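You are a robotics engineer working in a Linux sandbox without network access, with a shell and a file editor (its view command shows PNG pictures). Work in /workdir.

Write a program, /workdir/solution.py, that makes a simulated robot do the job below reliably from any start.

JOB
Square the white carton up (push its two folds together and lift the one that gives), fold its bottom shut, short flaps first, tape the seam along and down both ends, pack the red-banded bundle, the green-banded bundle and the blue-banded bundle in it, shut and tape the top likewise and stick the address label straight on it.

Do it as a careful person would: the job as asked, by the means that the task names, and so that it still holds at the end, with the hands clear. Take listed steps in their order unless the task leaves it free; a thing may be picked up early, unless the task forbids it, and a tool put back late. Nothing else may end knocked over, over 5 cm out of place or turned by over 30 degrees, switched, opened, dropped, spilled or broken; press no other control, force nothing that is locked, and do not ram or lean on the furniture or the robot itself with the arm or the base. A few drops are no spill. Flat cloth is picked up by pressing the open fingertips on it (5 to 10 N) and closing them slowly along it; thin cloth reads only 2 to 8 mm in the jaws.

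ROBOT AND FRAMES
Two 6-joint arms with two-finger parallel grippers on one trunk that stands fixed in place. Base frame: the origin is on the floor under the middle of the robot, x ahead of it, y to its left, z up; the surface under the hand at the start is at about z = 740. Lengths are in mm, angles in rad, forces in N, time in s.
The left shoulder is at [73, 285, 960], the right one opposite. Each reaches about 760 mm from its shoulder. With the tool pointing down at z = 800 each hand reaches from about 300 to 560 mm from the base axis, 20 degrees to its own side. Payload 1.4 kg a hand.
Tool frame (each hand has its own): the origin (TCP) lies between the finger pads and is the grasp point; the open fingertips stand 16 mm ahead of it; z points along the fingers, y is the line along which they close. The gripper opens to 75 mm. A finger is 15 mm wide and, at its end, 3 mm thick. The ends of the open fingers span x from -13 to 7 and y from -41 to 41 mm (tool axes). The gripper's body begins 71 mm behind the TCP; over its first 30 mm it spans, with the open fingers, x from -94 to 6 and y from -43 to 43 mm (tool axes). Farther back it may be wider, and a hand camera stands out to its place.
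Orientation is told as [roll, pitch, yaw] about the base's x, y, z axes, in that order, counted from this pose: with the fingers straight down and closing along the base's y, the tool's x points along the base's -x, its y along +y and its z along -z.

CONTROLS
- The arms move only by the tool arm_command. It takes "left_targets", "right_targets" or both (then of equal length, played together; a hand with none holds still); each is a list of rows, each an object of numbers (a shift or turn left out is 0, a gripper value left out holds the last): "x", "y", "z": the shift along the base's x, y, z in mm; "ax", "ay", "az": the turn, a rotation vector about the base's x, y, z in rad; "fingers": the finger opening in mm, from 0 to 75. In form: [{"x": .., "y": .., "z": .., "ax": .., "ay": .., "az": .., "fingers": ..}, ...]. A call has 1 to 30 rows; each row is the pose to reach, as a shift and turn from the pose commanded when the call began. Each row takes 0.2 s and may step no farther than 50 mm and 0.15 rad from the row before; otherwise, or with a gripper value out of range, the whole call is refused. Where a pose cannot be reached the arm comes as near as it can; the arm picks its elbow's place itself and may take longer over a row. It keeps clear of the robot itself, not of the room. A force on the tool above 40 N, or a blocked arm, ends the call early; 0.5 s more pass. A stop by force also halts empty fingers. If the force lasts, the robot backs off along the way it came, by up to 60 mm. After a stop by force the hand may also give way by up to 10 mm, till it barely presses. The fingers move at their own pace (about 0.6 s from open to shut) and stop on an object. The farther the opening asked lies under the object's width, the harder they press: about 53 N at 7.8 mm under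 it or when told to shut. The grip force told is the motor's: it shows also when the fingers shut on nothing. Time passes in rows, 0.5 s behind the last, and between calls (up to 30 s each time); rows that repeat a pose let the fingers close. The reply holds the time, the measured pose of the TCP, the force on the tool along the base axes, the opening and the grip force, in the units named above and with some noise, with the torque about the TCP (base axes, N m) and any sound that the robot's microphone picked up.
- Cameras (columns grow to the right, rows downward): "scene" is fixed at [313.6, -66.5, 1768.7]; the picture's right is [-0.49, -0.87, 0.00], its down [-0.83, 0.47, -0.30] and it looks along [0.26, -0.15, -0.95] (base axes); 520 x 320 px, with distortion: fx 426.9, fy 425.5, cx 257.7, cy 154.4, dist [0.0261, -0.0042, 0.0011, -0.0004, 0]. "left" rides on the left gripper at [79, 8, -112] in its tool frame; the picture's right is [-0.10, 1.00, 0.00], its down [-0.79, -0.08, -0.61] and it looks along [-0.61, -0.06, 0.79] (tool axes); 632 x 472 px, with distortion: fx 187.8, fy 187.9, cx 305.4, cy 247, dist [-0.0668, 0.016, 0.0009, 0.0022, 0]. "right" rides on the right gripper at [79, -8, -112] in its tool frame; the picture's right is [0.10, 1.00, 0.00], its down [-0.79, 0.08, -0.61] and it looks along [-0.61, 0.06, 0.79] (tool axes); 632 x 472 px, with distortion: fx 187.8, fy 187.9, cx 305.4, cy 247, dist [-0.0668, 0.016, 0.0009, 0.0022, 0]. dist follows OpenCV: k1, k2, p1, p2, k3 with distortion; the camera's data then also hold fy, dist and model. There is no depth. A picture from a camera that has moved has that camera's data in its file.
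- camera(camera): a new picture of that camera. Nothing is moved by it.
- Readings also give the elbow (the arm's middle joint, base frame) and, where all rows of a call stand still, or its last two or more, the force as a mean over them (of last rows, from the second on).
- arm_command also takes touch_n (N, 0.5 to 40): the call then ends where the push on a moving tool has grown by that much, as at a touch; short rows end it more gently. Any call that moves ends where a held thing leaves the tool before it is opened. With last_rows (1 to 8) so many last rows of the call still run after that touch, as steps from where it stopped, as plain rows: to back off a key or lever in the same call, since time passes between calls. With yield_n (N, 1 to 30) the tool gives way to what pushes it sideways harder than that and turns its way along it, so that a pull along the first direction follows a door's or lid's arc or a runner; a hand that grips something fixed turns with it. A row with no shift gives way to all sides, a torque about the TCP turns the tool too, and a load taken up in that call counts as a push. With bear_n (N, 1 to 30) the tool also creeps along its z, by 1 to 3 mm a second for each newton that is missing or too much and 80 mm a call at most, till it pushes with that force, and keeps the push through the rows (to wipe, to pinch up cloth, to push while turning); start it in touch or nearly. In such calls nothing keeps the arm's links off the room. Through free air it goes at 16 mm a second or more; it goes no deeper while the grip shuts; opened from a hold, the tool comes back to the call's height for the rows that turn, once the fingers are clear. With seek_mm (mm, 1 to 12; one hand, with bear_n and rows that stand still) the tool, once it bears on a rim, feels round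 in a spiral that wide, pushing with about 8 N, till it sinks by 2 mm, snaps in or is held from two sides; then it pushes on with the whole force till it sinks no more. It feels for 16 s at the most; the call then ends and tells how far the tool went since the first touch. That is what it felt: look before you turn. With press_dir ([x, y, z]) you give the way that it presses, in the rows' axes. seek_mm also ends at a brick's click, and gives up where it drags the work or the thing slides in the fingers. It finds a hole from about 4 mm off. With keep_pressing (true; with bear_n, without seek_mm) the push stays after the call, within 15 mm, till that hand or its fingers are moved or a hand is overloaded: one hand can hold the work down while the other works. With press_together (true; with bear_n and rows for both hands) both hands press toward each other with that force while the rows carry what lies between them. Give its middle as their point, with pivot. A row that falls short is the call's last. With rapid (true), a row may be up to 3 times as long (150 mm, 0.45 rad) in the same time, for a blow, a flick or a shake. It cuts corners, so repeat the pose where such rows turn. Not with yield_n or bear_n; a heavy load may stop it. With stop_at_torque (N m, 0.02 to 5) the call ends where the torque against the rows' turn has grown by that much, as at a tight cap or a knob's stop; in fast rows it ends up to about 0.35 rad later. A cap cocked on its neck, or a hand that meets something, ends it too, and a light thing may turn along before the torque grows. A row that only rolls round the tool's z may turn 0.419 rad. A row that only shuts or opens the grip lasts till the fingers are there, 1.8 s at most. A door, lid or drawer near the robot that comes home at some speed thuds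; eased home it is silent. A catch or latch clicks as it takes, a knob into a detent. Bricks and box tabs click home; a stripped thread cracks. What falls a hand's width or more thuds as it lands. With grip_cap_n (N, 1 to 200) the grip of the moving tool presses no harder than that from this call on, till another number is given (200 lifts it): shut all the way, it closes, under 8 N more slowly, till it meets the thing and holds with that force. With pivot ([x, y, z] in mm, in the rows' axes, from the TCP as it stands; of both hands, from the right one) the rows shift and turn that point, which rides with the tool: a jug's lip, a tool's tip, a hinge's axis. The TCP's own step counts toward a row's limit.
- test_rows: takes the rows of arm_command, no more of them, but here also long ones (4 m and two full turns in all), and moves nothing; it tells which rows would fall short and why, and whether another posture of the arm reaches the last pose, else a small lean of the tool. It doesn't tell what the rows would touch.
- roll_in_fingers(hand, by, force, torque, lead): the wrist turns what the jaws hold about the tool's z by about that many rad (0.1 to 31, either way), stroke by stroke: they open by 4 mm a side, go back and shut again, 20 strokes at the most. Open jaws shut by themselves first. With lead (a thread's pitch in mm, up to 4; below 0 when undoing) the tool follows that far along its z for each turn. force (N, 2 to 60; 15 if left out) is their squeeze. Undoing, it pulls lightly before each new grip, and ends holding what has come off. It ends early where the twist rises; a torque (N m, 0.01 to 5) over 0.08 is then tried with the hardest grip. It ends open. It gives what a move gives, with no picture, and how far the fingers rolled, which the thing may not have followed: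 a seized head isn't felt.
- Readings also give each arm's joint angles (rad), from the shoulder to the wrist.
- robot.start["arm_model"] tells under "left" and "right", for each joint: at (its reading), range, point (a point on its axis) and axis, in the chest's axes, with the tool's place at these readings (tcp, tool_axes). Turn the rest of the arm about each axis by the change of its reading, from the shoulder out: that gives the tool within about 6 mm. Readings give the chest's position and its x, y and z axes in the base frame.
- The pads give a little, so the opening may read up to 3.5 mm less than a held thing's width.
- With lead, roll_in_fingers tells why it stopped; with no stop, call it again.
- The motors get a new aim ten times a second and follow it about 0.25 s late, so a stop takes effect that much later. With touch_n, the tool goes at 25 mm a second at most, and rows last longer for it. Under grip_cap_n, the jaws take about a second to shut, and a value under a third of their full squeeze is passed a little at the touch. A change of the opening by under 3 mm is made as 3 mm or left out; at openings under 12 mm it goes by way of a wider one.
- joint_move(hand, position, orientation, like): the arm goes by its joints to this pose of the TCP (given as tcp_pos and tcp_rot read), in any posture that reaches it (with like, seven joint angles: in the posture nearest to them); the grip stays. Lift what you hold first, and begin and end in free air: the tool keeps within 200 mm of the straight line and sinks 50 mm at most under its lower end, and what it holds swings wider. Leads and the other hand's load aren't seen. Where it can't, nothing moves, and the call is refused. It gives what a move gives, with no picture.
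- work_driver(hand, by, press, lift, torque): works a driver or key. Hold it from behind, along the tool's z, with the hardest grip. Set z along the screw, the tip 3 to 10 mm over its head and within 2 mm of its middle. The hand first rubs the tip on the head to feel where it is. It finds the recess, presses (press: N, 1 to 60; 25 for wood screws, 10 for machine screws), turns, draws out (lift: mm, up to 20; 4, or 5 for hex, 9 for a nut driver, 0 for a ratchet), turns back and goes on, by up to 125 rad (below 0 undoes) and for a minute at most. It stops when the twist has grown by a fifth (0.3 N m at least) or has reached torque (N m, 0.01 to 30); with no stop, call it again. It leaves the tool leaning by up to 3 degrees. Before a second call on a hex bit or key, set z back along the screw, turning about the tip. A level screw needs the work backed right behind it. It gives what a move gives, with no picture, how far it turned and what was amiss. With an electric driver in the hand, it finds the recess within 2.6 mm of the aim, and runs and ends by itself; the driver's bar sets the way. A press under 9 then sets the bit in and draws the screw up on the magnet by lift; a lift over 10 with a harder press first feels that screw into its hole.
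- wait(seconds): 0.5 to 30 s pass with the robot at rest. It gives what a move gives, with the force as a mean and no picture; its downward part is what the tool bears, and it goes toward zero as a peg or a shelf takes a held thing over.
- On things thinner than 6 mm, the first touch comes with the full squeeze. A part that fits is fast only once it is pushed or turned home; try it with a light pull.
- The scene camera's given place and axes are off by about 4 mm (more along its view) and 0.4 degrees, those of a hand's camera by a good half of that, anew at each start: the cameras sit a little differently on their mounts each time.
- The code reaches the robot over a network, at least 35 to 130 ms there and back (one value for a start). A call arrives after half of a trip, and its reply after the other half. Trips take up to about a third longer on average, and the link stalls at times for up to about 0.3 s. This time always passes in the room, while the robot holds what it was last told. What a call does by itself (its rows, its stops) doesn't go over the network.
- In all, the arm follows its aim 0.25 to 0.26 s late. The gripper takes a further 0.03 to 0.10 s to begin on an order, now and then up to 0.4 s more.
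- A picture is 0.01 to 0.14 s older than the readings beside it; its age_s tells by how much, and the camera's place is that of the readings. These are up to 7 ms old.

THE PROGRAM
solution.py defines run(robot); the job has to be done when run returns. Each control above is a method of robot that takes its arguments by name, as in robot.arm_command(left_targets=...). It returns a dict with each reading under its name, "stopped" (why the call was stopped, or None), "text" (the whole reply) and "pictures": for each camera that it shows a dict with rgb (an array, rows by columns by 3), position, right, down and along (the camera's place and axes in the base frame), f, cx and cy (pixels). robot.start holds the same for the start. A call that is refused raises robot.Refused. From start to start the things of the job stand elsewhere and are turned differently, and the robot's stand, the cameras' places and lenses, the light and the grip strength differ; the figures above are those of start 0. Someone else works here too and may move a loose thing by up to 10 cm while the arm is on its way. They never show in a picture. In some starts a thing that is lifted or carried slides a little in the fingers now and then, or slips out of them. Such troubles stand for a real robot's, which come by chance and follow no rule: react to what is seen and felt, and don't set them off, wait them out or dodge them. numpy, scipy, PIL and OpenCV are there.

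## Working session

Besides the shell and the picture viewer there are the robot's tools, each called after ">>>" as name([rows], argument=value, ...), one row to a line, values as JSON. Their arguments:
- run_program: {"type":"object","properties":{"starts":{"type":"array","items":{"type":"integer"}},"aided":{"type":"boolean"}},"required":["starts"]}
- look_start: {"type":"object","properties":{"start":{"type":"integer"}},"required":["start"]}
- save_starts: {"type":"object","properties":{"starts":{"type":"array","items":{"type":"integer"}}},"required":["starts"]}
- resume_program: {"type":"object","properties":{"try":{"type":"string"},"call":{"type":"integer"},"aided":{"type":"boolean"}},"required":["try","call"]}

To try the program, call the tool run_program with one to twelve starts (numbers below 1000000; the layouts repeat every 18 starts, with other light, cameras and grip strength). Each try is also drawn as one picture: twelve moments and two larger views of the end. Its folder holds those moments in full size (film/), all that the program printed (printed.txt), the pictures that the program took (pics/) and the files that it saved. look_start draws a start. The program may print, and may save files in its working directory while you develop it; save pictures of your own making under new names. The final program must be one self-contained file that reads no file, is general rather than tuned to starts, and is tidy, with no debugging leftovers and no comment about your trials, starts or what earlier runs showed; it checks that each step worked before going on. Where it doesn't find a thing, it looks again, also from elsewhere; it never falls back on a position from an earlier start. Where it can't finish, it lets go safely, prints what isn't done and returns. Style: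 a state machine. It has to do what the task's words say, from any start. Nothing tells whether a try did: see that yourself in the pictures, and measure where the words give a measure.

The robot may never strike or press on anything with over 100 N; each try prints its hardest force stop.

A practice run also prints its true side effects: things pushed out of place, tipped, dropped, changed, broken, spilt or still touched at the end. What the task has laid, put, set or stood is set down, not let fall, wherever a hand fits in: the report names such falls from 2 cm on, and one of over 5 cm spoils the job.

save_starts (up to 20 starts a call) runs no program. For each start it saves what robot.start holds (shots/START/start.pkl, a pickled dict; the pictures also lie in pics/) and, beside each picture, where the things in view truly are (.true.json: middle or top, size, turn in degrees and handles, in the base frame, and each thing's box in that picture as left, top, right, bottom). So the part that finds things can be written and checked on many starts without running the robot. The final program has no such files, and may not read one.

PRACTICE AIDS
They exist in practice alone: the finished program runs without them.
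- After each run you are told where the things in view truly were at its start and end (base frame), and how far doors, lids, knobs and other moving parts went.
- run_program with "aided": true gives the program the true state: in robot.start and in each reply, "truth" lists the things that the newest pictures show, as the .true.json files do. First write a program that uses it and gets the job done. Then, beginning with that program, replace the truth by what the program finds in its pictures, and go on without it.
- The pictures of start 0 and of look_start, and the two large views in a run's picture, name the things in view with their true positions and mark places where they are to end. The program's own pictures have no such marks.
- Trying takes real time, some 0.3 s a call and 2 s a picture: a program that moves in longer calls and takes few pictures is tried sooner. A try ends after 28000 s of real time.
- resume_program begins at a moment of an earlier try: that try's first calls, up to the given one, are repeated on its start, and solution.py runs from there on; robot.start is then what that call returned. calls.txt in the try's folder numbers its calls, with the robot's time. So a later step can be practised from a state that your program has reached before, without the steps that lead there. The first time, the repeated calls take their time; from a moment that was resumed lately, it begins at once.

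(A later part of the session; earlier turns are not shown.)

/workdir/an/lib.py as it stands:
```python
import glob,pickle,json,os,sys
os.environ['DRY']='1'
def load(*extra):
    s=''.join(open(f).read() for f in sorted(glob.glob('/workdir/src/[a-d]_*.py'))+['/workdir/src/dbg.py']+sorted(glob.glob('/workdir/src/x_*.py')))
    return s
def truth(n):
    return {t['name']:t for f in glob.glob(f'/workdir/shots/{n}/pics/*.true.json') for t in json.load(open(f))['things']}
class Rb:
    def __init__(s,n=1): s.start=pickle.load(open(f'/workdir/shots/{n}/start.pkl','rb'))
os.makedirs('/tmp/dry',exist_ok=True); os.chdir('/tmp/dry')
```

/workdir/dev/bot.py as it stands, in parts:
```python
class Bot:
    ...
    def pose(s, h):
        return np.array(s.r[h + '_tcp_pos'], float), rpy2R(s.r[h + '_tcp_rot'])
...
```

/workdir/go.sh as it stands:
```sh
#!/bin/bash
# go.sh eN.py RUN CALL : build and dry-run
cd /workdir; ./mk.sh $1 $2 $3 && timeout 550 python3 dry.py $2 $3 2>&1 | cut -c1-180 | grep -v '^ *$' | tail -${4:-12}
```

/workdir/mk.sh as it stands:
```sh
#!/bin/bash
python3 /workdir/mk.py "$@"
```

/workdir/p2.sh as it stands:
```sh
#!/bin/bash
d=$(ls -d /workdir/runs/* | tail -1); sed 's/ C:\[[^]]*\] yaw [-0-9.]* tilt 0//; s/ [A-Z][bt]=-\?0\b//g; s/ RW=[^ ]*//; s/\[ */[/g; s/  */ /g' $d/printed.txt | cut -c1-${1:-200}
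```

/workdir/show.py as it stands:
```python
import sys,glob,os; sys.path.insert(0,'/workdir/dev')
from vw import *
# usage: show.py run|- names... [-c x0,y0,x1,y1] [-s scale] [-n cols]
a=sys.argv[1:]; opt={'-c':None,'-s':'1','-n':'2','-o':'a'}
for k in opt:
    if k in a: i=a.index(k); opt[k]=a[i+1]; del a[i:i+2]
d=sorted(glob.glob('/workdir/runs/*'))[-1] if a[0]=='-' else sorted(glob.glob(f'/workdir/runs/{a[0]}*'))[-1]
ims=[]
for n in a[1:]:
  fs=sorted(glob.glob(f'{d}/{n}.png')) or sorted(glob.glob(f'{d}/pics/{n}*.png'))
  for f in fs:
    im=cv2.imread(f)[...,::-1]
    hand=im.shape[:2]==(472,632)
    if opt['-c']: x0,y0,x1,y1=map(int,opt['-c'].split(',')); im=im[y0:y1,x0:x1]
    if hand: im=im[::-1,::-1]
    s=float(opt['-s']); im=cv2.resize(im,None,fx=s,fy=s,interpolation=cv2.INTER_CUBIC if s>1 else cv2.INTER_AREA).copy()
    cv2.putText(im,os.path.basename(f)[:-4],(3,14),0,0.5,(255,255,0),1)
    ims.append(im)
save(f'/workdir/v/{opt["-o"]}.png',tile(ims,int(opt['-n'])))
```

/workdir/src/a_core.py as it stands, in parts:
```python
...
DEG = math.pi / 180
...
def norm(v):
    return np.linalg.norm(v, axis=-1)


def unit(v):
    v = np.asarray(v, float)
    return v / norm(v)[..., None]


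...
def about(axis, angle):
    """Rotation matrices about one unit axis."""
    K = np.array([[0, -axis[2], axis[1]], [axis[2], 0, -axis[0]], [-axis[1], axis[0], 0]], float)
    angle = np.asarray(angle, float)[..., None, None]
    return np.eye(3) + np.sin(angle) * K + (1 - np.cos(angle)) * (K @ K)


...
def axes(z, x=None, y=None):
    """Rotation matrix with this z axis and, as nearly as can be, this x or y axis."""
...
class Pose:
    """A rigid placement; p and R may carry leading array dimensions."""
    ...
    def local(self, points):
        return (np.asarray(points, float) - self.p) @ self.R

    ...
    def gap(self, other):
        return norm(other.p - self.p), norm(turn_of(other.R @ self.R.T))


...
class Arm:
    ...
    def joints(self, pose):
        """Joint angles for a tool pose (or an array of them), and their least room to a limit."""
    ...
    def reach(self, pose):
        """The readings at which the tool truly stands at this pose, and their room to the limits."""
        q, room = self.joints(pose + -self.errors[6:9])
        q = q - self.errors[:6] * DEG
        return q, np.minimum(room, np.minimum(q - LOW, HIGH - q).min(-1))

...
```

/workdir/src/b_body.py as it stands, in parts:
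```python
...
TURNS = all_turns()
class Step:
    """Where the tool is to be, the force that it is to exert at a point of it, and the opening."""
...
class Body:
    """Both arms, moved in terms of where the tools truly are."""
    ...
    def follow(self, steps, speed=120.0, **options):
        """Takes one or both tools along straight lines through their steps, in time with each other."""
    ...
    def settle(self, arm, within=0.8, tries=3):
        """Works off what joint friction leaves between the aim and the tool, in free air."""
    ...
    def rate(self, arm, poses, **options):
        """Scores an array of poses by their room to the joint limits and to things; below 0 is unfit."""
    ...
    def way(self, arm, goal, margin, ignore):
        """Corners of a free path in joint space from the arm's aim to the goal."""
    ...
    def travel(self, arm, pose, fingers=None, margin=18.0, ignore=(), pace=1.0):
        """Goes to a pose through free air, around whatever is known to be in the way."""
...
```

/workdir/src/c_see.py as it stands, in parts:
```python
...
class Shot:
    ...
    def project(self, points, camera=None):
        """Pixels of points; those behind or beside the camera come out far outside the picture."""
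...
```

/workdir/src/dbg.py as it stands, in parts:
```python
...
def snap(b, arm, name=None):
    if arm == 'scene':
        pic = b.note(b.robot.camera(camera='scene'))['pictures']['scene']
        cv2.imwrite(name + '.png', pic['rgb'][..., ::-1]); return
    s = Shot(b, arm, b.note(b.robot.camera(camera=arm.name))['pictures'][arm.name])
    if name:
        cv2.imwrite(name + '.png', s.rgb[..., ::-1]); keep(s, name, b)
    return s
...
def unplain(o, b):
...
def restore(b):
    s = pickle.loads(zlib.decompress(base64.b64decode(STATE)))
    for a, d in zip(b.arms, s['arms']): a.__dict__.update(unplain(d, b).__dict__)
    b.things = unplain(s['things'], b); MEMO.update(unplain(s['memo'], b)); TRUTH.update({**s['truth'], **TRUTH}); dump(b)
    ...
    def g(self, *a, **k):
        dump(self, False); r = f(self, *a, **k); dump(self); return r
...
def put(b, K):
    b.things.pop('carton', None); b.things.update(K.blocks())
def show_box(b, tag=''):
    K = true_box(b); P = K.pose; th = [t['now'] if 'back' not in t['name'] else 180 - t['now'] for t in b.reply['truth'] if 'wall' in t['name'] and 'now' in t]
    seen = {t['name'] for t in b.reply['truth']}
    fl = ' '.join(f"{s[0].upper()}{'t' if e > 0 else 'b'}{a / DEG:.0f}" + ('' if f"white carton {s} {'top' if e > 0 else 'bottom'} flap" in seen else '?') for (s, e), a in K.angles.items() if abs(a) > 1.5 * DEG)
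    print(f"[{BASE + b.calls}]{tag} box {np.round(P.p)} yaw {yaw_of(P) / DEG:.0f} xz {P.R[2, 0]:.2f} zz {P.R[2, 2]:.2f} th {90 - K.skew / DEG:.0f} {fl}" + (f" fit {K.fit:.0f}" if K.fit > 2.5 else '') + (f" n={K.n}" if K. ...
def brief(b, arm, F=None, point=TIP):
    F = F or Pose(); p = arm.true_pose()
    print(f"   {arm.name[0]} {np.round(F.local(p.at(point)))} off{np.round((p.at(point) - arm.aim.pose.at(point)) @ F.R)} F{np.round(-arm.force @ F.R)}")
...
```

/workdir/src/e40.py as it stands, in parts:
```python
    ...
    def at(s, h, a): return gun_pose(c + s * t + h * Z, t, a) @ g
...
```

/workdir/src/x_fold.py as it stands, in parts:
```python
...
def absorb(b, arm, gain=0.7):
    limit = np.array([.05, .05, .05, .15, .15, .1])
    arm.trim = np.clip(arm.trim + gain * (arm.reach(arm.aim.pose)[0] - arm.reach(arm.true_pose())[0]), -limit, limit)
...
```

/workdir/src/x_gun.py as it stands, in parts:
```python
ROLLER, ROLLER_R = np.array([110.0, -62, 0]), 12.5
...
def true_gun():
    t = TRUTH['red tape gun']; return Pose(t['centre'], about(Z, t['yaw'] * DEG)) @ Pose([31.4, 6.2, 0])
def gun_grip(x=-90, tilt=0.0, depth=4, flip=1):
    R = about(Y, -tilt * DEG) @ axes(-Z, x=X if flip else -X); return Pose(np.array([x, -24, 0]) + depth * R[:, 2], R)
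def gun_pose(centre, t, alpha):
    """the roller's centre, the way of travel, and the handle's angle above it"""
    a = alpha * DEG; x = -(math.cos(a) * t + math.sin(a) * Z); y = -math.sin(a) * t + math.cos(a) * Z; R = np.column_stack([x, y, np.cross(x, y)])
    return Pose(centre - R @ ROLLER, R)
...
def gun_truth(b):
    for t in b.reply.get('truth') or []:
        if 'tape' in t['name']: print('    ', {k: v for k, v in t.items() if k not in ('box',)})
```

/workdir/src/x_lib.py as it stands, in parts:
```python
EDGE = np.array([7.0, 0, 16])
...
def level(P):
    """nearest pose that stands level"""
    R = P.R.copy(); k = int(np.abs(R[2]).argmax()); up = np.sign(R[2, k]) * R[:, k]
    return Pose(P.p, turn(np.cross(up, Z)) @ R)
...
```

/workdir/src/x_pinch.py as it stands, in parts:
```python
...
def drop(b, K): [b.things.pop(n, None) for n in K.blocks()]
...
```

View /workdir/v/a.png

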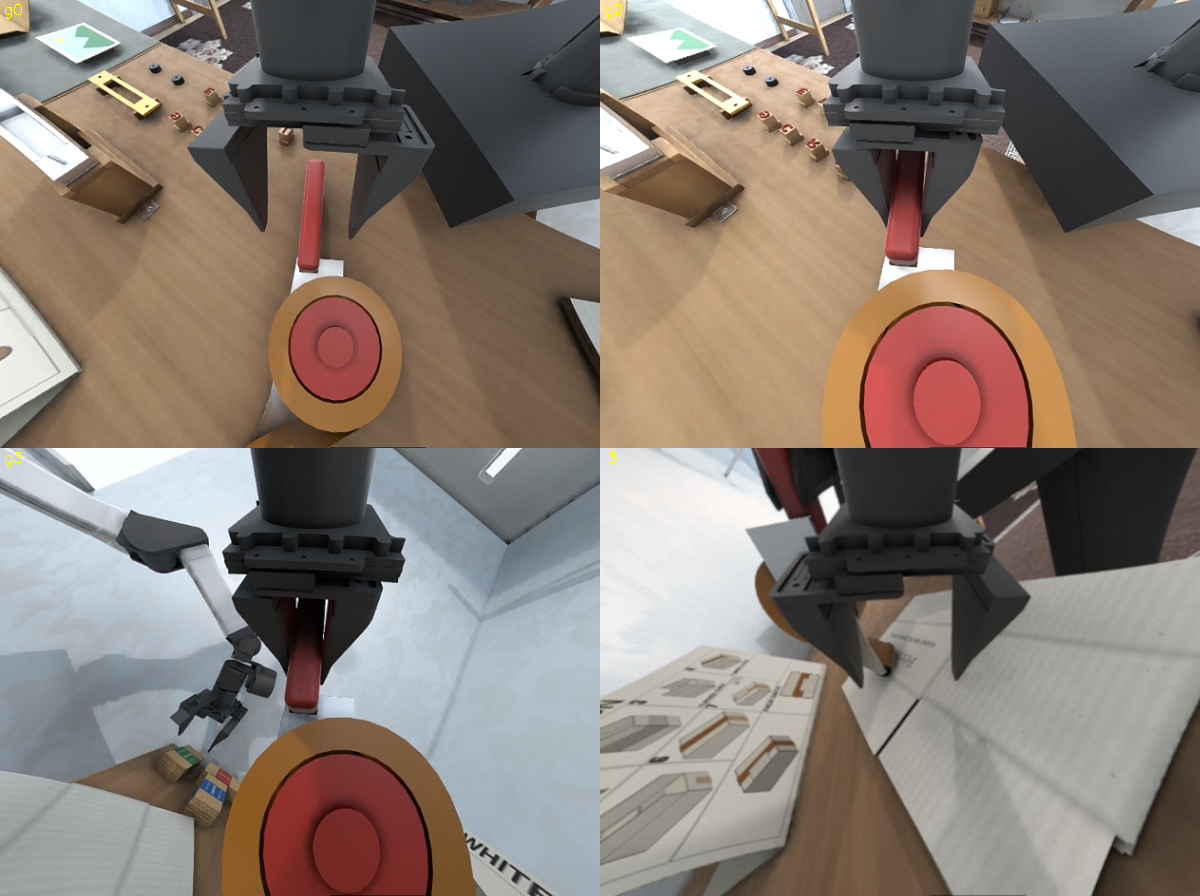

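```bash
cd /workdir && cat > src/e41.py <<'E'
def run(robot):
    b = Body(robot); restore(b); L, R = b.left, b.right
    K = show_box(b); K.pose = level(K.pose); g = gun_grip(-85, 15); pt = g.local(ROLLER)
    t = -K.pose.R[:, 0]; c = K.pose.p + 53.5 * Z; F = Pose(c, axes(Z, x=t)); y = F.R[:, 1]
    Rm = axes(-Z * math.cos(0.78) - t * math.sin(0.78), x=t)
    def hold(h, dy, o, f): return Step(Pose(c + 45 * t + dy * y + h * Z - Rm @ EDGE, Rm), -f * Z, o, EDGE)
    snap(b, L, 'l0')
    for x in ((75, -7, 75, 0), (52, -7, 75, 0), (40, -3, 75, 2), (25, 0, 68, 6), (10, 0, 55, 11), (0, 0, 44, 14), (0, 0, 44, 17)):
        b.follow({L: [hold(*x)]}, 50); show_box(b, x); brief(b, L, F, EDGE)
    snap(b, L, 'l1'); print(' ' * 2500)
E
./go.sh e41.py 052 212 3
```

```text
state of call 212
   l [129.  -8. -94.] off[ 84.  -8. -94.] F[ 4. -0. -2.]
[220](0, 0, 44, 17) box [ 454. -142.  866.] yaw -44 xz -0.00 zz -1.00 th 88 Lb88 Rb89 Fb30 Bb37
   l [ 149.  -11. -110.] off[ 104.  -11. -110.] F[ 4. -0. -2.]
```

>>> resume_program(try="052_start1", call=212, aided=true)

```text
start 1: the program ran to its end; ended at 434 s after 9 calls; force stops 0; side effects: order carton front bottom is still touched; order gun is still touched; picture: runs/053_start1/film.png
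truly, at the start (base frame, mm): red-banded bundle middle [689.0, 39.0, 757.0], turned 144.0 degrees; white carton inside top [359.0, -190.0, 818.0], turned -107.0 degrees; green-banded bundle middle [497.0, -15.0, 757.0], turned 33.0 degrees; blue-banded bundle middle [592.0, -75.0, 757.0], turned -135.0 degrees; address label middle [763.0, -82.0, 815.0], turned -155.0 degrees; white carton left bottom flap middle [331.0, -145.0, 748.0], turned to 0.0 degrees (shut 90.0, open 0.0); white carton front bottom flap middle [317.0, -177.0, 742.0], turned to 0.0 degrees (shut 90.0, open 0.0); white carton left wall middle [412.0, -169.0, 748.0], turned to 2.0 degrees (shut 90.0, open 0.0); white carton back bottom flap middle [274.0, -321.0, 751.0], turned to 0.0 degrees (shut 90.0, open 0.0); white carton back wall middle [359.0, -346.0, 751.0], turned to 178.0 degrees (shut 90.0, open 0.0); white carton left top flap middle [494.0, -193.0, 748.0], turned to 0.0 degrees (shut 90.0, open 0.0); white carton front top flap middle [487.0, -228.0, 742.0], turned to 0.0 degrees (shut 90.0, open 0.0); white carton back top flap middle [444.0, -372.0, 751.0], turned to 0.0 degrees (shut 90.0, open 0.0); red tape gun middle [199.0, -571.0, 769.0], turned -15.0 degrees; carton leaflet middle [647.0, -493.0, 873.0], turned -129.0 degrees
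truly, at the end (base frame, mm): white carton middle [415.0, -187.0, 866.0], turned -45.0 degrees; red-banded bundle middle [722.0, 73.0, 757.0], turned 138.0 degrees; white carton inside top [469.0, -133.0, 911.0], turned -45.0 degrees; green-banded bundle middle [615.0, 103.0, 757.0], turned 42.0 degrees; blue-banded bundle middle [664.0, 22.0, 757.0], turned -132.0 degrees; address label middle [763.0, -82.0, 815.0], turned -155.0 degrees; white carton front bottom flap middle [432.0, -170.0, 947.0], turned to 38.3 degrees (shut 90.0, open 0.0); white carton left bottom flap middle [418.0, -83.0, 914.0], turned to 88.2 degrees (shut 90.0, open 0.0); red tape gun middle [573.0, -284.0, 999.0], turned -74.0 degrees; white carton back bottom flap middle [510.0, -99.0, 947.0], turned to 38.8 degrees (shut 90.0, open 0.0); white carton left wall middle [392.0, -55.0, 866.0], turned to 87.9 degrees (shut 90.0, open 0.0); white carton right bottom flap middle [524.0, -186.0, 914.0], turned to 89.4 degrees (shut 90.0, open 0.0); white carton back wall middle [527.0, -82.0, 866.0], turned to 92.1 degrees (shut 90.0, open 0.0); white carton right wall middle [550.0, -214.0, 866.0], turned to 87.9 degrees (shut 90.0, open 0.0); white carton left top flap middle [393.0, -56.0, 782.0], turned to 1.2 degrees (shut 90.0, open 0.0); carton leaflet middle [647.0, -493.0, 873.0], turned -129.0 degrees
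truly, parts that move: white carton left bottom flap turns from 90 (shut) to 0 (open) degrees: 0 at the start, 0 to 89 on the way, 88.2 at the end; white carton front bottom flap turns from 90 (shut) to 0 (open) degrees: 0 at the start, -1.8 to 65.5 on the way, 38.3 at the end; white carton left wall turns from 90 (shut) to 0 (open) degrees: 2 at the start, 2 to 90.1 on the way, 87.9 at the end; white carton back bottom flap turns from 90 (shut) to 0 (open) degrees: 0 at the start, 0 to 75.5 on the way, 38.8 at the end; white carton back wall turns from 90 (shut) to 0 (open) degrees: 178 at the start, 89.9 to 178 on the way, 92.1 at the end; white carton left top flap turns from 90 (shut) to 0 (open) degrees: 0 at the start, 0 to 1.2 on the way, 1.2 at the end; white carton front top flap turns from 90 (shut) to 0 (open) degrees: 0 at the start, 0 to 0.7 on the way, 0.3 at the end; white carton back top flap turns from 90 (shut) to 0 (open) degrees: 0 at the start, 0 to 0 on the way, 0 at the end
```

```bash
cd /workdir && ./p2.sh; python3 show.py - l0 l1 -s 0.9
```

```text
[212] box [454. -142. 866.] yaw -44 xz -0.00 zz -1.00 th 88 Lb88 Rb89 Fb30 Bb37
[214](75, -7, 75, 0) box [454. -142. 866.] yaw -44 xz -0.00 zz -1.00 th 88 Lb88 Rb89 Fb30 Bb37
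 l [45. -2. 75.] off[0. 5. -0.] F[-5. 1. 4.]
[215](52, -7, 75, 0) box [456. -142. 866.] yaw -44 xz -0.00 zz -1.00 th 87 Lb88 Rb89 Fb30 Bb38
 l [42. -2. 56.] off[-3. 5. 4.] F[3. -0. -1.]
[216](40, -3, 75, 2) box [458. -140. 866.] yaw -44 xz -0.00 zz -1.00 th 88 Lb88 Rb89 Fb31 Bb48
 l [42. 1. 42.] off[-3. 4. 2.] F[-6. 1. 0.]
[217](25, 0, 68, 6) box [457. -139. 866.] yaw -44 xz -0.00 zz -1.00 th 88 Lb88 Rb89 Fb44 Bb59
 l [44. 2. 31.] off[-1. 2. 6.] F[4. -1. -8.]
[218](10, 0, 55, 11) box [459. -137. 866.] yaw -45 xz -0.00 zz -1.00 th 87 Lb89 Rb89 Fb61 Bb76
 l [44. 6. 16.] off[-1. 6. 6.] F[-0. -1. -12.]
[219](0, 0, 44, 14) box [462. -133. 866.] yaw -45 xz 0.00 zz -1.00 th 87 Lb89 Rb89 Fb66 Bb39
 l [46. 12. 9.] off[1. 12. 9.] F[-1. -0. -16.]
STOP 220 stopped in row 3 (left hand): the arm was blocked (hand on something outside); the commanded pose is now the measured one
[220](0, 0, 44, 17) box [471. -135. 866.] yaw -45 xz -0.00 zz -1.00 th 88 Lb88 Rb89 Fb38 Bb39
 l [38. 18. 14.] off[0. 0. 0.] F[3. -1. -2.]
 
```

View /workdir/v/a.png

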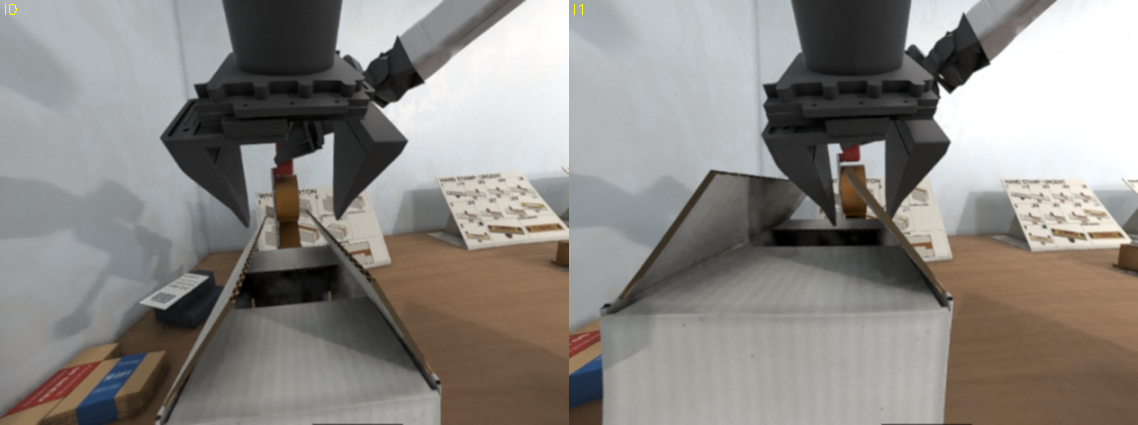

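```bash
cd /workdir && cat > src/x_iron.py <<'E'
def stack(P): return Pose([p.p for p in P], [p.R for p in P])
def bar_point(sg): return np.array([-40, sg * 65.0, -58])
def bar_pose(spot, way, sg, pitch=10, roll=0):
    """The lower finger's ridge (sg: the side of the tool's y that is down) on a spot, the fingers pointing along way."""
    R = axes(way * math.cos(pitch * DEG) - Z * math.sin(pitch * DEG), y=-sg * Z) @ about(Z, roll * DEG)
    return Pose(spot - R @ bar_point(sg), R)
E
cat > src/e42.py <<'E'
def run(robot):
    b = Body(robot); restore(b); L, R = b.left, b.right
    K = show_box(b); K.pose = level(K.pose); g = gun_grip(-85, 15); pt = g.local(ROLLER)
    t = -K.pose.R[:, 0]; c = K.pose.p + 53.5 * Z; F = Pose(c, axes(Z, x=t)); y = F.R[:, 1]
    drop(b, K); print([[round(float(b.rate(L, stack([bar_pose(c + 85 * t + h * Z, -t, sg)]))[0]), 2) for h in (0, 75)] for sg in (1, -1)], L.reach(bar_pose(c + 85 * t, -t, 1)), L.reach(bar_pose(c + 85 * t, -t, -1))); put(b, K)
    sg = 1
    def hold(h, f): return Step(bar_pose(c + 85 * t + h * Z, -t, sg), -f * Z, 75, bar_point(sg))
    b.travel(L, hold(85, 0).pose, 75); b.settle(L); snap(b, L, 'l0')
    for x in ((60, 1), (45, 4), (30, 7), (15, 10), (0, 12), (0, 16)):
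        b.follow({L: [hold(*x)]}, 50); show_box(b, x); brief(b, L, F, bar_point(sg))
    snap(b, L, 'l1'); snap(b, R, 'r1'); print(' ' * 2500)
E
./go.sh e42.py 052 212 20 | head -4
```

```text
state of call 212
[212] box [ 454. -142.  866.] yaw -44 xz -0.00 zz -1.00 th 88 Lb88 Rb89 Fb30 Bb37
[[1.0, 1.0], [1.0, 1.0]] (array([ 0.88,  0.55,  2.01, -0.82,  1.67,  1.66]), np.float64(0.39714218371617727)) (array([ 0.89,  0.55,  2.  , -0.82,  1.69, -1.48]), np.float64(0.51041
[216](60, 1) box [ 454. -142.  866.] yaw -44 xz -0.00 zz -1.00 th 88 Lb88 Rb89 Fb30 Bb37
```

>>> resume_program(try="052_start1", call=212, aided=true)

```text
start 1: the program ran to its end; ended at 439 s after 11 calls; force stops 0; side effects: order gun is still touched; order carton back bottom is still touched; order carton front bottom is still touched; picture: runs/054_start1/film.png
truly, at the start (base frame, mm): red-banded bundle middle [689.0, 39.0, 757.0], turned 144.0 degrees; white carton inside top [359.0, -190.0, 818.0], turned -107.0 degrees; green-banded bundle middle [497.0, -15.0, 757.0], turned 33.0 degrees; blue-banded bundle middle [592.0, -75.0, 757.0], turned -135.0 degrees; address label middle [763.0, -82.0, 815.0], turned -155.0 degrees; white carton left bottom flap middle [331.0, -145.0, 748.0], turned to 0.0 degrees (shut 90.0, open 0.0); white carton front bottom flap middle [317.0, -177.0, 742.0], turned to 0.0 degrees (shut 90.0, open 0.0); white carton left wall middle [412.0, -169.0, 748.0], turned to 2.0 degrees (shut 90.0, open 0.0); white carton back bottom flap middle [274.0, -321.0, 751.0], turned to 0.0 degrees (shut 90.0, open 0.0); white carton back wall middle [359.0, -346.0, 751.0], turned to 178.0 degrees (shut 90.0, open 0.0); white carton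 left top flap middle [494.0, -193.0, 748.0], turned to 0.0 degrees (shut 90.0, open 0.0); white carton front top flap middle [487.0, -228.0, 742.0], turned to 0.0 degrees (shut 90.0, open 0.0); white carton back top flap middle [444.0, -372.0, 751.0], turned to 0.0 degrees (shut 90.0, open 0.0); red tape gun middle [199.0, -571.0, 769.0], turned -15.0 degrees; carton leaflet middle [647.0, -493.0, 873.0], turned -129.0 degrees
truly, at the end (base frame, mm): white carton middle [397.0, -202.0, 866.0], turned -43.0 degrees; red-banded bundle middle [722.0, 73.0, 757.0], turned 138.0 degrees; white carton inside top [450.0, -146.0, 911.0], turned -43.0 degrees; green-banded bundle middle [615.0, 103.0, 757.0], turned 42.0 degrees; blue-banded bundle middle [664.0, 22.0, 757.0], turned -132.0 degrees; address label middle [763.0, -82.0, 815.0], turned -155.0 degrees; white carton front bottom flap middle [422.0, -175.0, 926.0], turned to 76.2 degrees (shut 90.0, open 0.0); red tape gun middle [573.0, -284.0, 999.0], turned -75.0 degrees; white carton back bottom flap middle [482.0, -122.0, 926.0], turned to 76.3 degrees (shut 90.0, open 0.0); white carton left bottom flap middle [397.0, -99.0, 914.0], turned to 89.3 degrees (shut 90.0, open 0.0); white carton right bottom flap middle [507.0, -198.0, 913.0], turned to 89.9 degrees (shut 90.0, open 0.0); white carton left wall middle [371.0, -72.0, 866.0], turned to 87.4 degrees (shut 90.0, open 0.0); white carton back wall middle [507.0, -95.0, 866.0], turned to 92.6 degrees (shut 90.0, open 0.0); white carton right wall middle [533.0, -226.0, 866.0], turned to 87.4 degrees (shut 90.0, open 0.0); white carton front top flap middle [398.0, -201.0, 778.0], turned to 2.1 degrees (shut 90.0, open 0.0); white carton left top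 flap middle [371.0, -72.0, 782.0], turned to 1.2 degrees (shut 90.0, open 0.0)
truly, parts that move: white carton left bottom flap turns from 90 (shut) to 0 (open) degrees: 0 at the start, 0 to 90 on the way, 89.3 at the end; white carton front bottom flap turns from 90 (shut) to 0 (open) degrees: 0 at the start, 0 to 90.3 on the way, 76.2 at the end; white carton left wall turns from 90 (shut) to 0 (open) degrees: 2 at the start, 2 to 87.5 on the way, 87.4 at the end; white carton back bottom flap turns from 90 (shut) to 0 (open) degrees: 0 at the start, 0 to 89.4 on the way, 76.3 at the end; white carton back wall turns from 90 (shut) to 0 (open) degrees: 178 at the start, 92.5 to 178 on the way, 92.6 at the end; white carton left top flap turns from 90 (shut) to 0 (open) degrees: 0 at the start, 0 to 1.2 on the way, 1.2 at the end; white carton front top flap turns from 90 (shut) to 0 (open) degrees: 0 at the start, 0 to 4.1 on the way, 2.1 at the end; white carton back top flap turns from 90 (shut) to 0 (open) degrees: 0 at the start, 0 to 1.5 on the way, 1.5 at the end
```

```bash
cd /workdir && ./p2.sh; python3 show.py - l0 l1 r1 -s 0.62 -n 3
```

```text
[212] box [454. -142. 866.] yaw -44 xz -0.00 zz -1.00 th 88 Lb88 Rb89 Fb30 Bb37
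[[1.0, 1.0], [1.0, 1.0]] (array([0.88, 0.55, 2.01, -0.82, 1.67, 1.66]), np.float64(0.39714218371617727)) (array([0.89, 0.55, 2. , -0.82, 1.69, -1.48]), np.float64(0.5104150244477581))
[216](60, 1) box [454. -142. 866.] yaw -44 xz -0.00 zz -1.00 th 88 Lb88 Rb89 Fb30 Bb37
 l [88. -0. 61.] off[3. -0. 1.] F[-1. -1. -2.]
[217](45, 4) box [451. -145. 866.] yaw -44 xz -0.00 zz -1.00 th 88 Lb88 Rb89 Ft3 Fb37 Bb37
 l [86. -3. 55.] off[1. -3. 10.] F[-2. 1. -6.]
[218](30, 7) box [451. -146. 866.] yaw -44 xz 0.00 zz -1.00 th 88 Lb88 Rb89 Ft3 Fb41 Bb41
 l [82. -3. 52.] off[-3. -3. 22.] F[-3. -1. -12.]
[219](15, 10) box [450. -147. 866.] yaw -44 xz 0.00 zz -1.00 th 88 Lb89 Rb89 Ft4 Fb60 Bb59
 l [80. -2. 36.] off[-5. -2. 21.] F[-1. 1. -12.]
[220](0, 12) box [448. -145. 868.] yaw -44 xz 0.02 zz -1.00 th 87 Lb90 Rb90 Ft4 Fb90 Bb89
 l [86. -3. -1.] off[1. -3. -1.] F[3. 1. -11.]
STOP 221 stopped in row 5 (left hand): the arm was blocked (hand on something outside); the commanded pose is now the measured one
[221](0, 16) box [452. -149. 866.] yaw -43 xz -0.00 zz -1.00 th 87 Lb89 Rb90 Ft2 Fb76 Bb76
 l [79. -4. 12.] off[0. 0. 0.] F[-2. 2. -2.]
 
```

View /workdir/v/a.png

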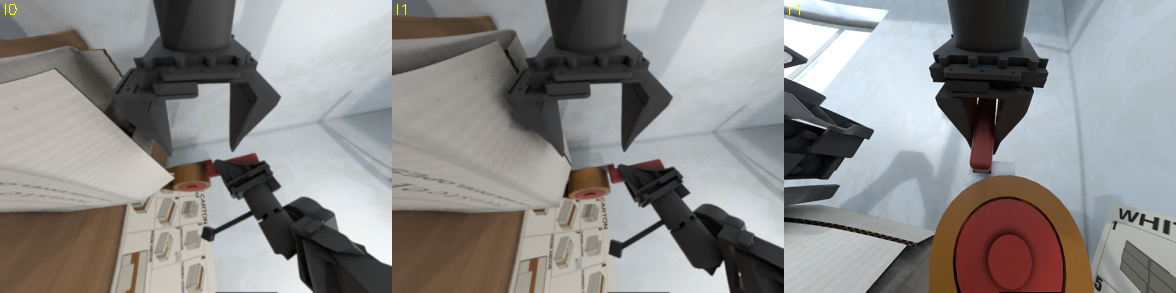

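```bash
cd /workdir && cat > an/blk.py <<'E'
exec(open('/workdir/an/lib.py').read()); exec(load())
import re
for d in sorted(glob.glob('/workdir/runs/0[3-5]*')):
    if not os.path.exists(d+'/state.pkl'): continue
    f=open(d+'/state.pkl','rb'); S={}
    while True:
        try: k,v=pickle.load(f)
        except EOFError: break
        S.setdefault(k,[]).append(v)
    txt=open(d+'/printed.txt').read(); stops={int(m[0]):m[1] for m in re.findall(r'STOP (\d+) (stopped in row \d+ \(\w+ hand\): the arm was blocked)',txt)}
    b=Body(Rb()); mx=(0,)
    for k in sorted(S):
        s=pickle.loads(S[k][0])
        for a in s['arms']:
            A=unplain(a,b); e=norm(A.sent.p-A.read.p); dq=A.joints(A.sent)[0]-A.q; an=A.sent.gap(A.read)[1]
            if e>mx[0]: mx=(e,an,k,dq)
            if k+1 in stops and A.name in stops[k+1]: print(d[-10:],'before stop',k+1,stops[k+1][11:18],round(e),round(an,2),dq)
    if mx[0]>70: print(d[-10:],'max ok',round(mx[0]),round(mx[1],2),mx[2],mx[3])
E
python3 an/blk.py 2>&1 | tail -30
```

```text
030_start1 max ok 121 0.38 69 [ 0.14 -0.01  0.03 -0.11 -0.34  0.01]
031_start1 max ok 121 0.38 69 [ 0.14 -0.01  0.03 -0.11 -0.34  0.01]
032_start1 max ok 100 0.29 65 [ 0.12  0.02 -0.01 -0.05 -0.26  0.06]
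035_start1 max ok 100 0.29 64 [ 0.12  0.01  0.01 -0.06 -0.26  0.06]
048_start1 before stop 91 row 3 ( 90 0.31 [ 0.01  0.05  0.05  0.21  0.03 -0.01]
048_start1 before stop 92 row 12  0 0.0 [0. 0. 0. 0. 0. 0.]
048_start1 max ok 90 0.31 90 [ 0.01  0.05  0.05  0.21  0.03 -0.01]
049_start1 before stop 186 row 3 ( 118 0.37 [ 0.12  0.05  0.04  0.11 -0.19  0.06]
049_start1 before stop 187 row 10  0 0.0 [0. 0. 0. 0. 0. 0.]
049_start1 before stop 188 row 11  0 0.0 [0. 0. 0. 0. 0. 0.]
049_start1 before stop 189 row 11  0 0.0 [0. 0. 0. 0. 0. 0.]
049_start1 max ok 118 0.37 185 [ 0.12  0.05  0.04  0.11 -0.19  0.06]
050_start1 max ok 86 0.28 201 [ 0.1   0.02  0.02  0.06 -0.17  0.05]
052_start1 max ok 135 0.42 217 [-0.    0.13  0.09  0.21  0.04 -0.  ]
053_start1 before stop 220 row 3 ( 123 0.38 [ 0.    0.11  0.08  0.19  0.02 -0.02]
053_start1 max ok 123 0.38 219 [ 0.    0.11  0.08  0.19  0.02 -0.02]
054_start1 before stop 221 row 5 ( 111 0.31 [ 0.01  0.07  0.07  0.18 -0.01 -0.01]
054_start1 max ok 117 0.32 219 [ 0.    0.07  0.07  0.18 -0.01 -0.  ]
```

```bash
cd /workdir && cat > src/e43.py <<'E'
def run(robot):
    b = Body(robot); restore(b); L, R = b.left, b.right
    K = show_box(b); K.pose = level(K.pose); g = gun_grip(-85, 15); pt = g.local(ROLLER)
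    t = -K.pose.R[:, 0]; c = K.pose.p + 52 * Z; F = Pose(c, axes(Z, x=t)); y = F.R[:, 1]
    def go(s, h, a, ft, fz):
        b.follow({R: [Step(gun_pose(c + s * t + h * Z, t, a) @ g, ft * t - fz * Z, point=pt)]}, 50); show_box(b, (s, h, a)); brief(b, R, F, pt)
    go(-135, -45, 80, 0, 0); b.settle(R)
    for k, x in enumerate([(-125.5, -45, 80, 2, 0), (-125.5, -45, 80, 4, 0), (-125.5, -20, 80, 4, 0), (-125.5, 0, 80, 4, 0), (-122, 9, 80, 3, 2), (-113, 12.5, 80, 0, 4), (-80, 12.5, 75, 0, 4), (-40, 12.5, 70, 0, 4)]):
        go(*x)
        if k in (3, 7): snap(b, L, f'l{k}'); snap(b, 'scene', f's{k}'); gun_truth(b)
        if k > 1: absorb(b, R, 0.5)
    print(sorted(t['name'] for t in b.reply['truth'])); print(b.reply['text'][:600])
    print(' ' * 2500)
E
./go.sh e43.py 054 220 2
```

```text
state of call 220
     {'name': 'red tape gun', 'centre': [589.0, -285.0, 1031.0], 'size': [307.0, 125.0, 58.0], 'yaw': -37.0, 'tilt': 91, 'foot_top_z': [867.0, 1194.0], 'handles': [[563.0, -262.0, 
['address label', 'blue-banded bundle', 'green-banded bundle', 'red tape gun', 'red-banded bundle', 'white carton', 'white carton back bottom flap', 'white carton back top flap', '
```

>>> resume_program(try="054_start1", call=220, aided=true)

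```text
start 1: the program ran to its end; ended at 451 s after 16 calls; force stops 0; side effects: order gun is still touched; order carton back bottom is still touched; order carton front bottom is still touched; picture: runs/055_start1/film.png
truly, at the start (base frame, mm): red-banded bundle middle [689.0, 39.0, 757.0], turned 144.0 degrees; white carton inside top [359.0, -190.0, 818.0], turned -107.0 degrees; green-banded bundle middle [497.0, -15.0, 757.0], turned 33.0 degrees; blue-banded bundle middle [592.0, -75.0, 757.0], turned -135.0 degrees; address label middle [763.0, -82.0, 815.0], turned -155.0 degrees; white carton left bottom flap middle [331.0, -145.0, 748.0], turned to 0.0 degrees (shut 90.0, open 0.0); white carton front bottom flap middle [317.0, -177.0, 742.0], turned to 0.0 degrees (shut 90.0, open 0.0); white carton left wall middle [412.0, -169.0, 748.0], turned to 2.0 degrees (shut 90.0, open 0.0); white carton back bottom flap middle [274.0, -321.0, 751.0], turned to 0.0 degrees (shut 90.0, open 0.0); white carton back wall middle [359.0, -346.0, 751.0], turned to 178.0 degrees (shut 90.0, open 0.0); white carton left top flap middle [494.0, -193.0, 748.0], turned to 0.0 degrees (shut 90.0, open 0.0); white carton front top flap middle [487.0, -228.0, 742.0], turned to 0.0 degrees (shut 90.0, open 0.0); white carton back top flap middle [444.0, -372.0, 751.0], turned to 0.0 degrees (shut 90.0, open 0.0); red tape gun middle [199.0, -571.0, 769.0], turned -15.0 degrees; carton leaflet middle [647.0, -493.0, 873.0], turned -129.0 degrees
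truly, at the end (base frame, mm): white carton middle [393.0, -199.0, 868.0], turned -44.0 degrees; red-banded bundle middle [722.0, 73.0, 757.0], turned 138.0 degrees; white carton inside top [445.0, -142.0, 913.0], turned -44.0 degrees; green-banded bundle middle [615.0, 103.0, 757.0], turned 42.0 degrees; blue-banded bundle middle [664.0, 22.0, 757.0], turned -132.0 degrees; address label middle [763.0, -82.0, 815.0], turned -155.0 degrees; white carton front bottom flap middle [419.0, -170.0, 919.0], turned to 90.3 degrees (shut 90.0, open 0.0); red tape gun middle [479.0, -183.0, 1084.0], turned -41.0 degrees; white carton back bottom flap middle [477.0, -119.0, 919.0], turned to 89.5 degrees (shut 90.0, open 0.0); white carton left bottom flap middle [393.0, -95.0, 914.0], turned to 90.0 degrees (shut 90.0, open 0.0); white carton left wall middle [367.0, -68.0, 866.0], turned to 87.4 degrees (shut 90.0, open 0.0); white carton back wall middle [504.0, -92.0, 868.0], turned to 92.6 degrees (shut 90.0, open 0.0); white carton front top flap middle [396.0, -198.0, 779.0], turned to 3.5 degrees (shut 90.0, open 0.0); white carton back top flap middle [504.0, -94.0, 779.0], turned to 1.5 degrees (shut 90.0, open 0.0); label feeder middle [774.0, -106.0, 777.0], turned -155.0 degrees; carton leaflet middle [647.0, -493.0, 873.0], turned -129.0 degrees
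truly, parts that move: white carton left bottom flap turns from 90 (shut) to 0 (open) degrees: 0 at the start, 0 to 90 on the way, 90 at the end; white carton front bottom flap turns from 90 (shut) to 0 (open) degrees: 0 at the start, 0 to 90.3 on the way, 90.3 at the end; white carton left wall turns from 90 (shut) to 0 (open) degrees: 2 at the start, 2 to 87.5 on the way, 87.4 at the end; white carton back bottom flap turns from 90 (shut) to 0 (open) degrees: 0 at the start, 0 to 89.5 on the way, 89.5 at the end; white carton back wall turns from 90 (shut) to 0 (open) degrees: 178 at the start, 92.5 to 178 on the way, 92.6 at the end; white carton left top flap turns from 90 (shut) to 0 (open) degrees: 0 at the start, 0 to 1.2 on the way, 1.2 at the end; white carton front top flap turns from 90 (shut) to 0 (open) degrees: 0 at the start, 0 to 4.1 on the way, 3.5 at the end; white carton back top flap turns from 90 (shut) to 0 (open) degrees: 0 at the start, 0 to 1.5 on the way, 1.5 at the end
```

```bash
cd /workdir && ./p2.sh 300; python3 show.py - l3 l7 s3 s7 -s 0.9
```

```text
[220] box [448. -145. 868.] yaw -44 xz 0.02 zz -1.00 th 87 Lb90 Rb90 Ft4 Fb90 Bb89
[221](-135, -45, 80) box [448. -145. 868.] yaw -44 xz 0.02 zz -1.00 th 87 Lb90 Rb90 Ft4 Fb90 Bb89
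 r [-136. 3. -49.] off[-1. 3. -4.] F[3. -0. 3.]
[225](-125.5, -45, 80) box [448. -145. 868.] yaw -44 xz 0.02 zz -1.00 th 87 Lb90 Rb90 Ft4 Fb90 Bb90
 r [-112. -1. -45.] off[14. -1. 0.] F[0. -1. 6.]
[226](-125.5, -45, 80) box [448. -145. 868.] yaw -44 xz 0.02 zz -1.00 th 87 Lb90 Rb90 Ft4 Fb90 Bb90
 r [-112. -0. -45.] off[13. -0. 0.] F[5. 1. 3.]
[227](-125.5, -20, 80) box [448. -145. 868.] yaw -44 xz 0.02 zz -1.00 th 87 Lb90 Rb90 Ft4 Fb90 Bb90
 r [-112. 3. -24.] off[14. 3. -4.] F[2. -1. 5.]
[228](-125.5, 0, 80) box [448. -145. 868.] yaw -44 xz 0.02 zz -1.00 th 87 Lb90 Rb90 Ft4 Fb90 Bb90
 r [-111. 3. -1.] off[15. 3. -1.] F[-1. -2. 6.]
 {'name': 'red tape gun', 'centre': [553.0, -257.0, 1068.0], 'size': [307.0, 125.0, 58.0], 'yaw': -40.0, 'tilt': 91, 'foot_top_z': [907.0, 1230.0], 'handles': [[530.0, -236.0, 1158.0]]}
[231](-122, 9, 80) box [448. -145. 868.] yaw -44 xz 0.02 zz -1.00 th 87 Lb90 Rb90 Ft4 Fb90 Bb90
 r [-110. 4. 0.] off[12. 4. -9.] F[2. -0. 4.]
[232](-113, 12.5, 80) box [448. -145. 868.] yaw -44 xz 0.02 zz -1.00 th 87 Lb90 Rb90 Ft4 Fb90 Bb90
 r [-118. 9. -6.] off[-5. 9. -18.] F[-1. -1. 5.]
[233](-80, 12.5, 75) box [448. -145. 868.] yaw -44 xz 0.02 zz -1.00 th 87 Lb90 Rb90 Ft4 Fb90 Bb90
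 r [-94. 2. 13.] off[-14. 2. 0.] F[4. 2. 0.]
[234](-40, 12.5, 70) box [448. -145. 868.] yaw -44 xz 0.02 zz -1.00 th 87 Lb90 Rb90 Ft4 Fb90 Bb90
 r [-36. 2. 11.] off[4. 2. -1.] F[2. 2. 2.]
 {'name': 'red tape gun', 'centre': [479.0, -183.0, 1084.0], 'size': [307.0, 125.0, 58.0], 'yaw': -41.0, 'tilt': 91, 'foot_top_z': [918.0, 1250.0], 'handles': [[443.0, -151.0, 1166.0]]}
['address label', 'blue-banded bundle', 'green-banded bundle', 'red tape gun', 'red-banded bundle', 'white carton', 'white carton back bottom flap', 'white carton back top flap', 'white carton back wall', 'white carton front bottom flap', 'white carton front top flap', 'white carton inside', 'white 
taken
 
```

View /workdir/v/a.png

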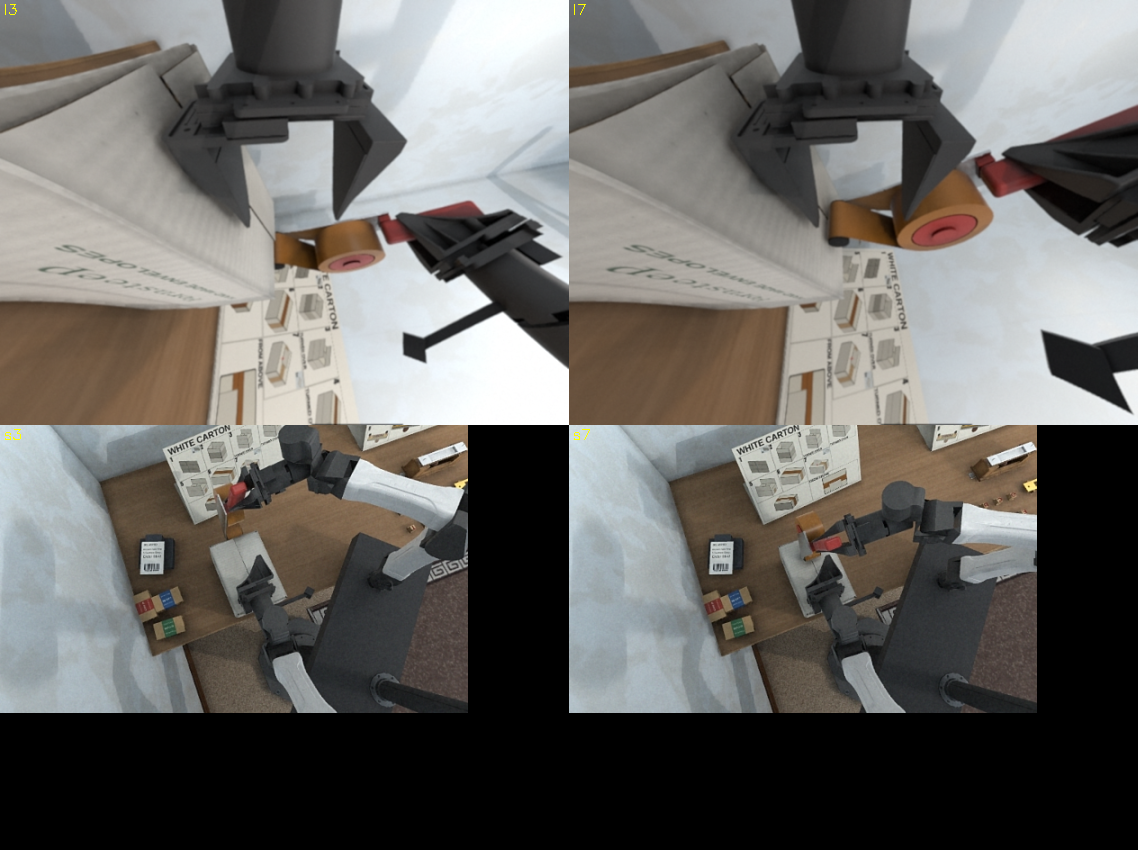

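```bash
cd /workdir && ls runs/04[7-8]*/l*.png runs/046*/l*.png | head -0; cat > /tmp/z.py <<'E'
import cv2,numpy as np,glob
def ld(r,n): return cv2.imread(glob.glob(f'/workdir/runs/{r}*/{n}.png')[0])[::-1,::-1]
a=cv2.resize(ld('055','l7')[170:320,270:490],None,fx=3,fy=3,interpolation=cv2.INTER_CUBIC)
ims=[cv2.resize(ld(r,n),None,fx=.5,fy=.5,interpolation=cv2.INTER_AREA) for r,n in (('047','l2'),('047','l5'),('048','l5'),('048','l7'))]
b=np.vstack([np.hstack(ims[:2]),np.hstack(ims[2:])])[:450]
cv2.imwrite('/workdir/v/a.png',np.hstack([a,b]))
E
python3 /tmp/z.py; grep -l "gun" shots/*/pics/*left.true.json | head -3; grep -l "gun" shots/*/pics/*right.true.json | wc -l
```

```text
shots/0/pics/000_left.true.json
shots/1/pics/000_left.true.json
shots/10/pics/000_left.true.json
12
```

View /workdir/v/a.png

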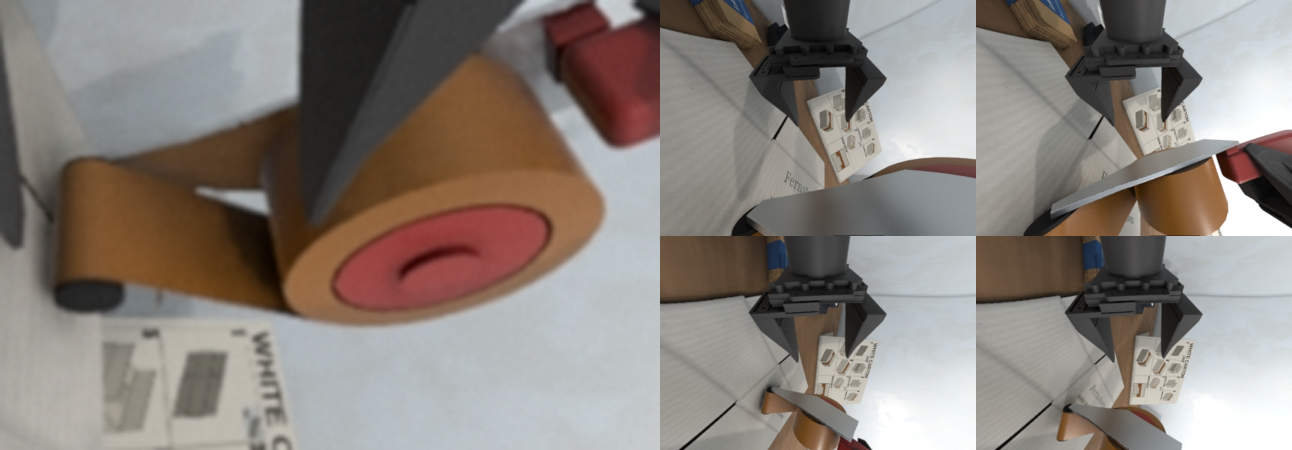

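```bash
cd /workdir && cat > src/e44.py <<'E'
def run(robot):
    b = Body(robot); restore(b); L, R = b.left, b.right
    G = true_gun(); spot = G.at([105, -45, 10])
    for k, e in enumerate(([100, -45, 105], [165, -20, 85], [120, 30, 90], [130, -115, 85])):
        eye = G.at(e); cam = np.array([79, -8, -112.]); view = unit([-0.61, 0.06, 0.79])
        ok = TURNS[(TURNS @ unit([0.15, 0, 1])) @ unit(spot - eye) > 0.85]; P = Pose(eye - ok @ cam, ok); r = b.rate(R, P, opening=0); print(r.max())
        if r.max() < 0: eye = eye + 40 * Z; P = Pose(eye - ok @ cam, ok); r = b.rate(R, P, opening=0); print(r.max())
        if r.max() < 0: continue
        b.travel(R, P[int((np.minimum(r, .5) + (ok @ view) @ unit(spot - eye)).argmax())], 0, margin=8); s = snap(b, R, f'g{k}'); print(s.project(G.at(np.array([[110, -62, 25.], [99, -35, 25], [0, 0, 25]]))).round().tolist())
    print(' ' * 2500)
E
./go.sh e44.py 029 55 12
```

```text
state of call 55
1.0
[[322.0, 124.0], [243.0, 74.0], [-17.0, 204.0]]
1.0
[[299.0, 218.0], [240.0, 192.0], [128.0, 223.0]]
1.0
[[305.0, 195.0], [271.0, 168.0], [-26.0, 163.0]]
0.15031406423242485
[[400.0, 118.0], [412.0, 162.0], [587.0, 171.0]]
```

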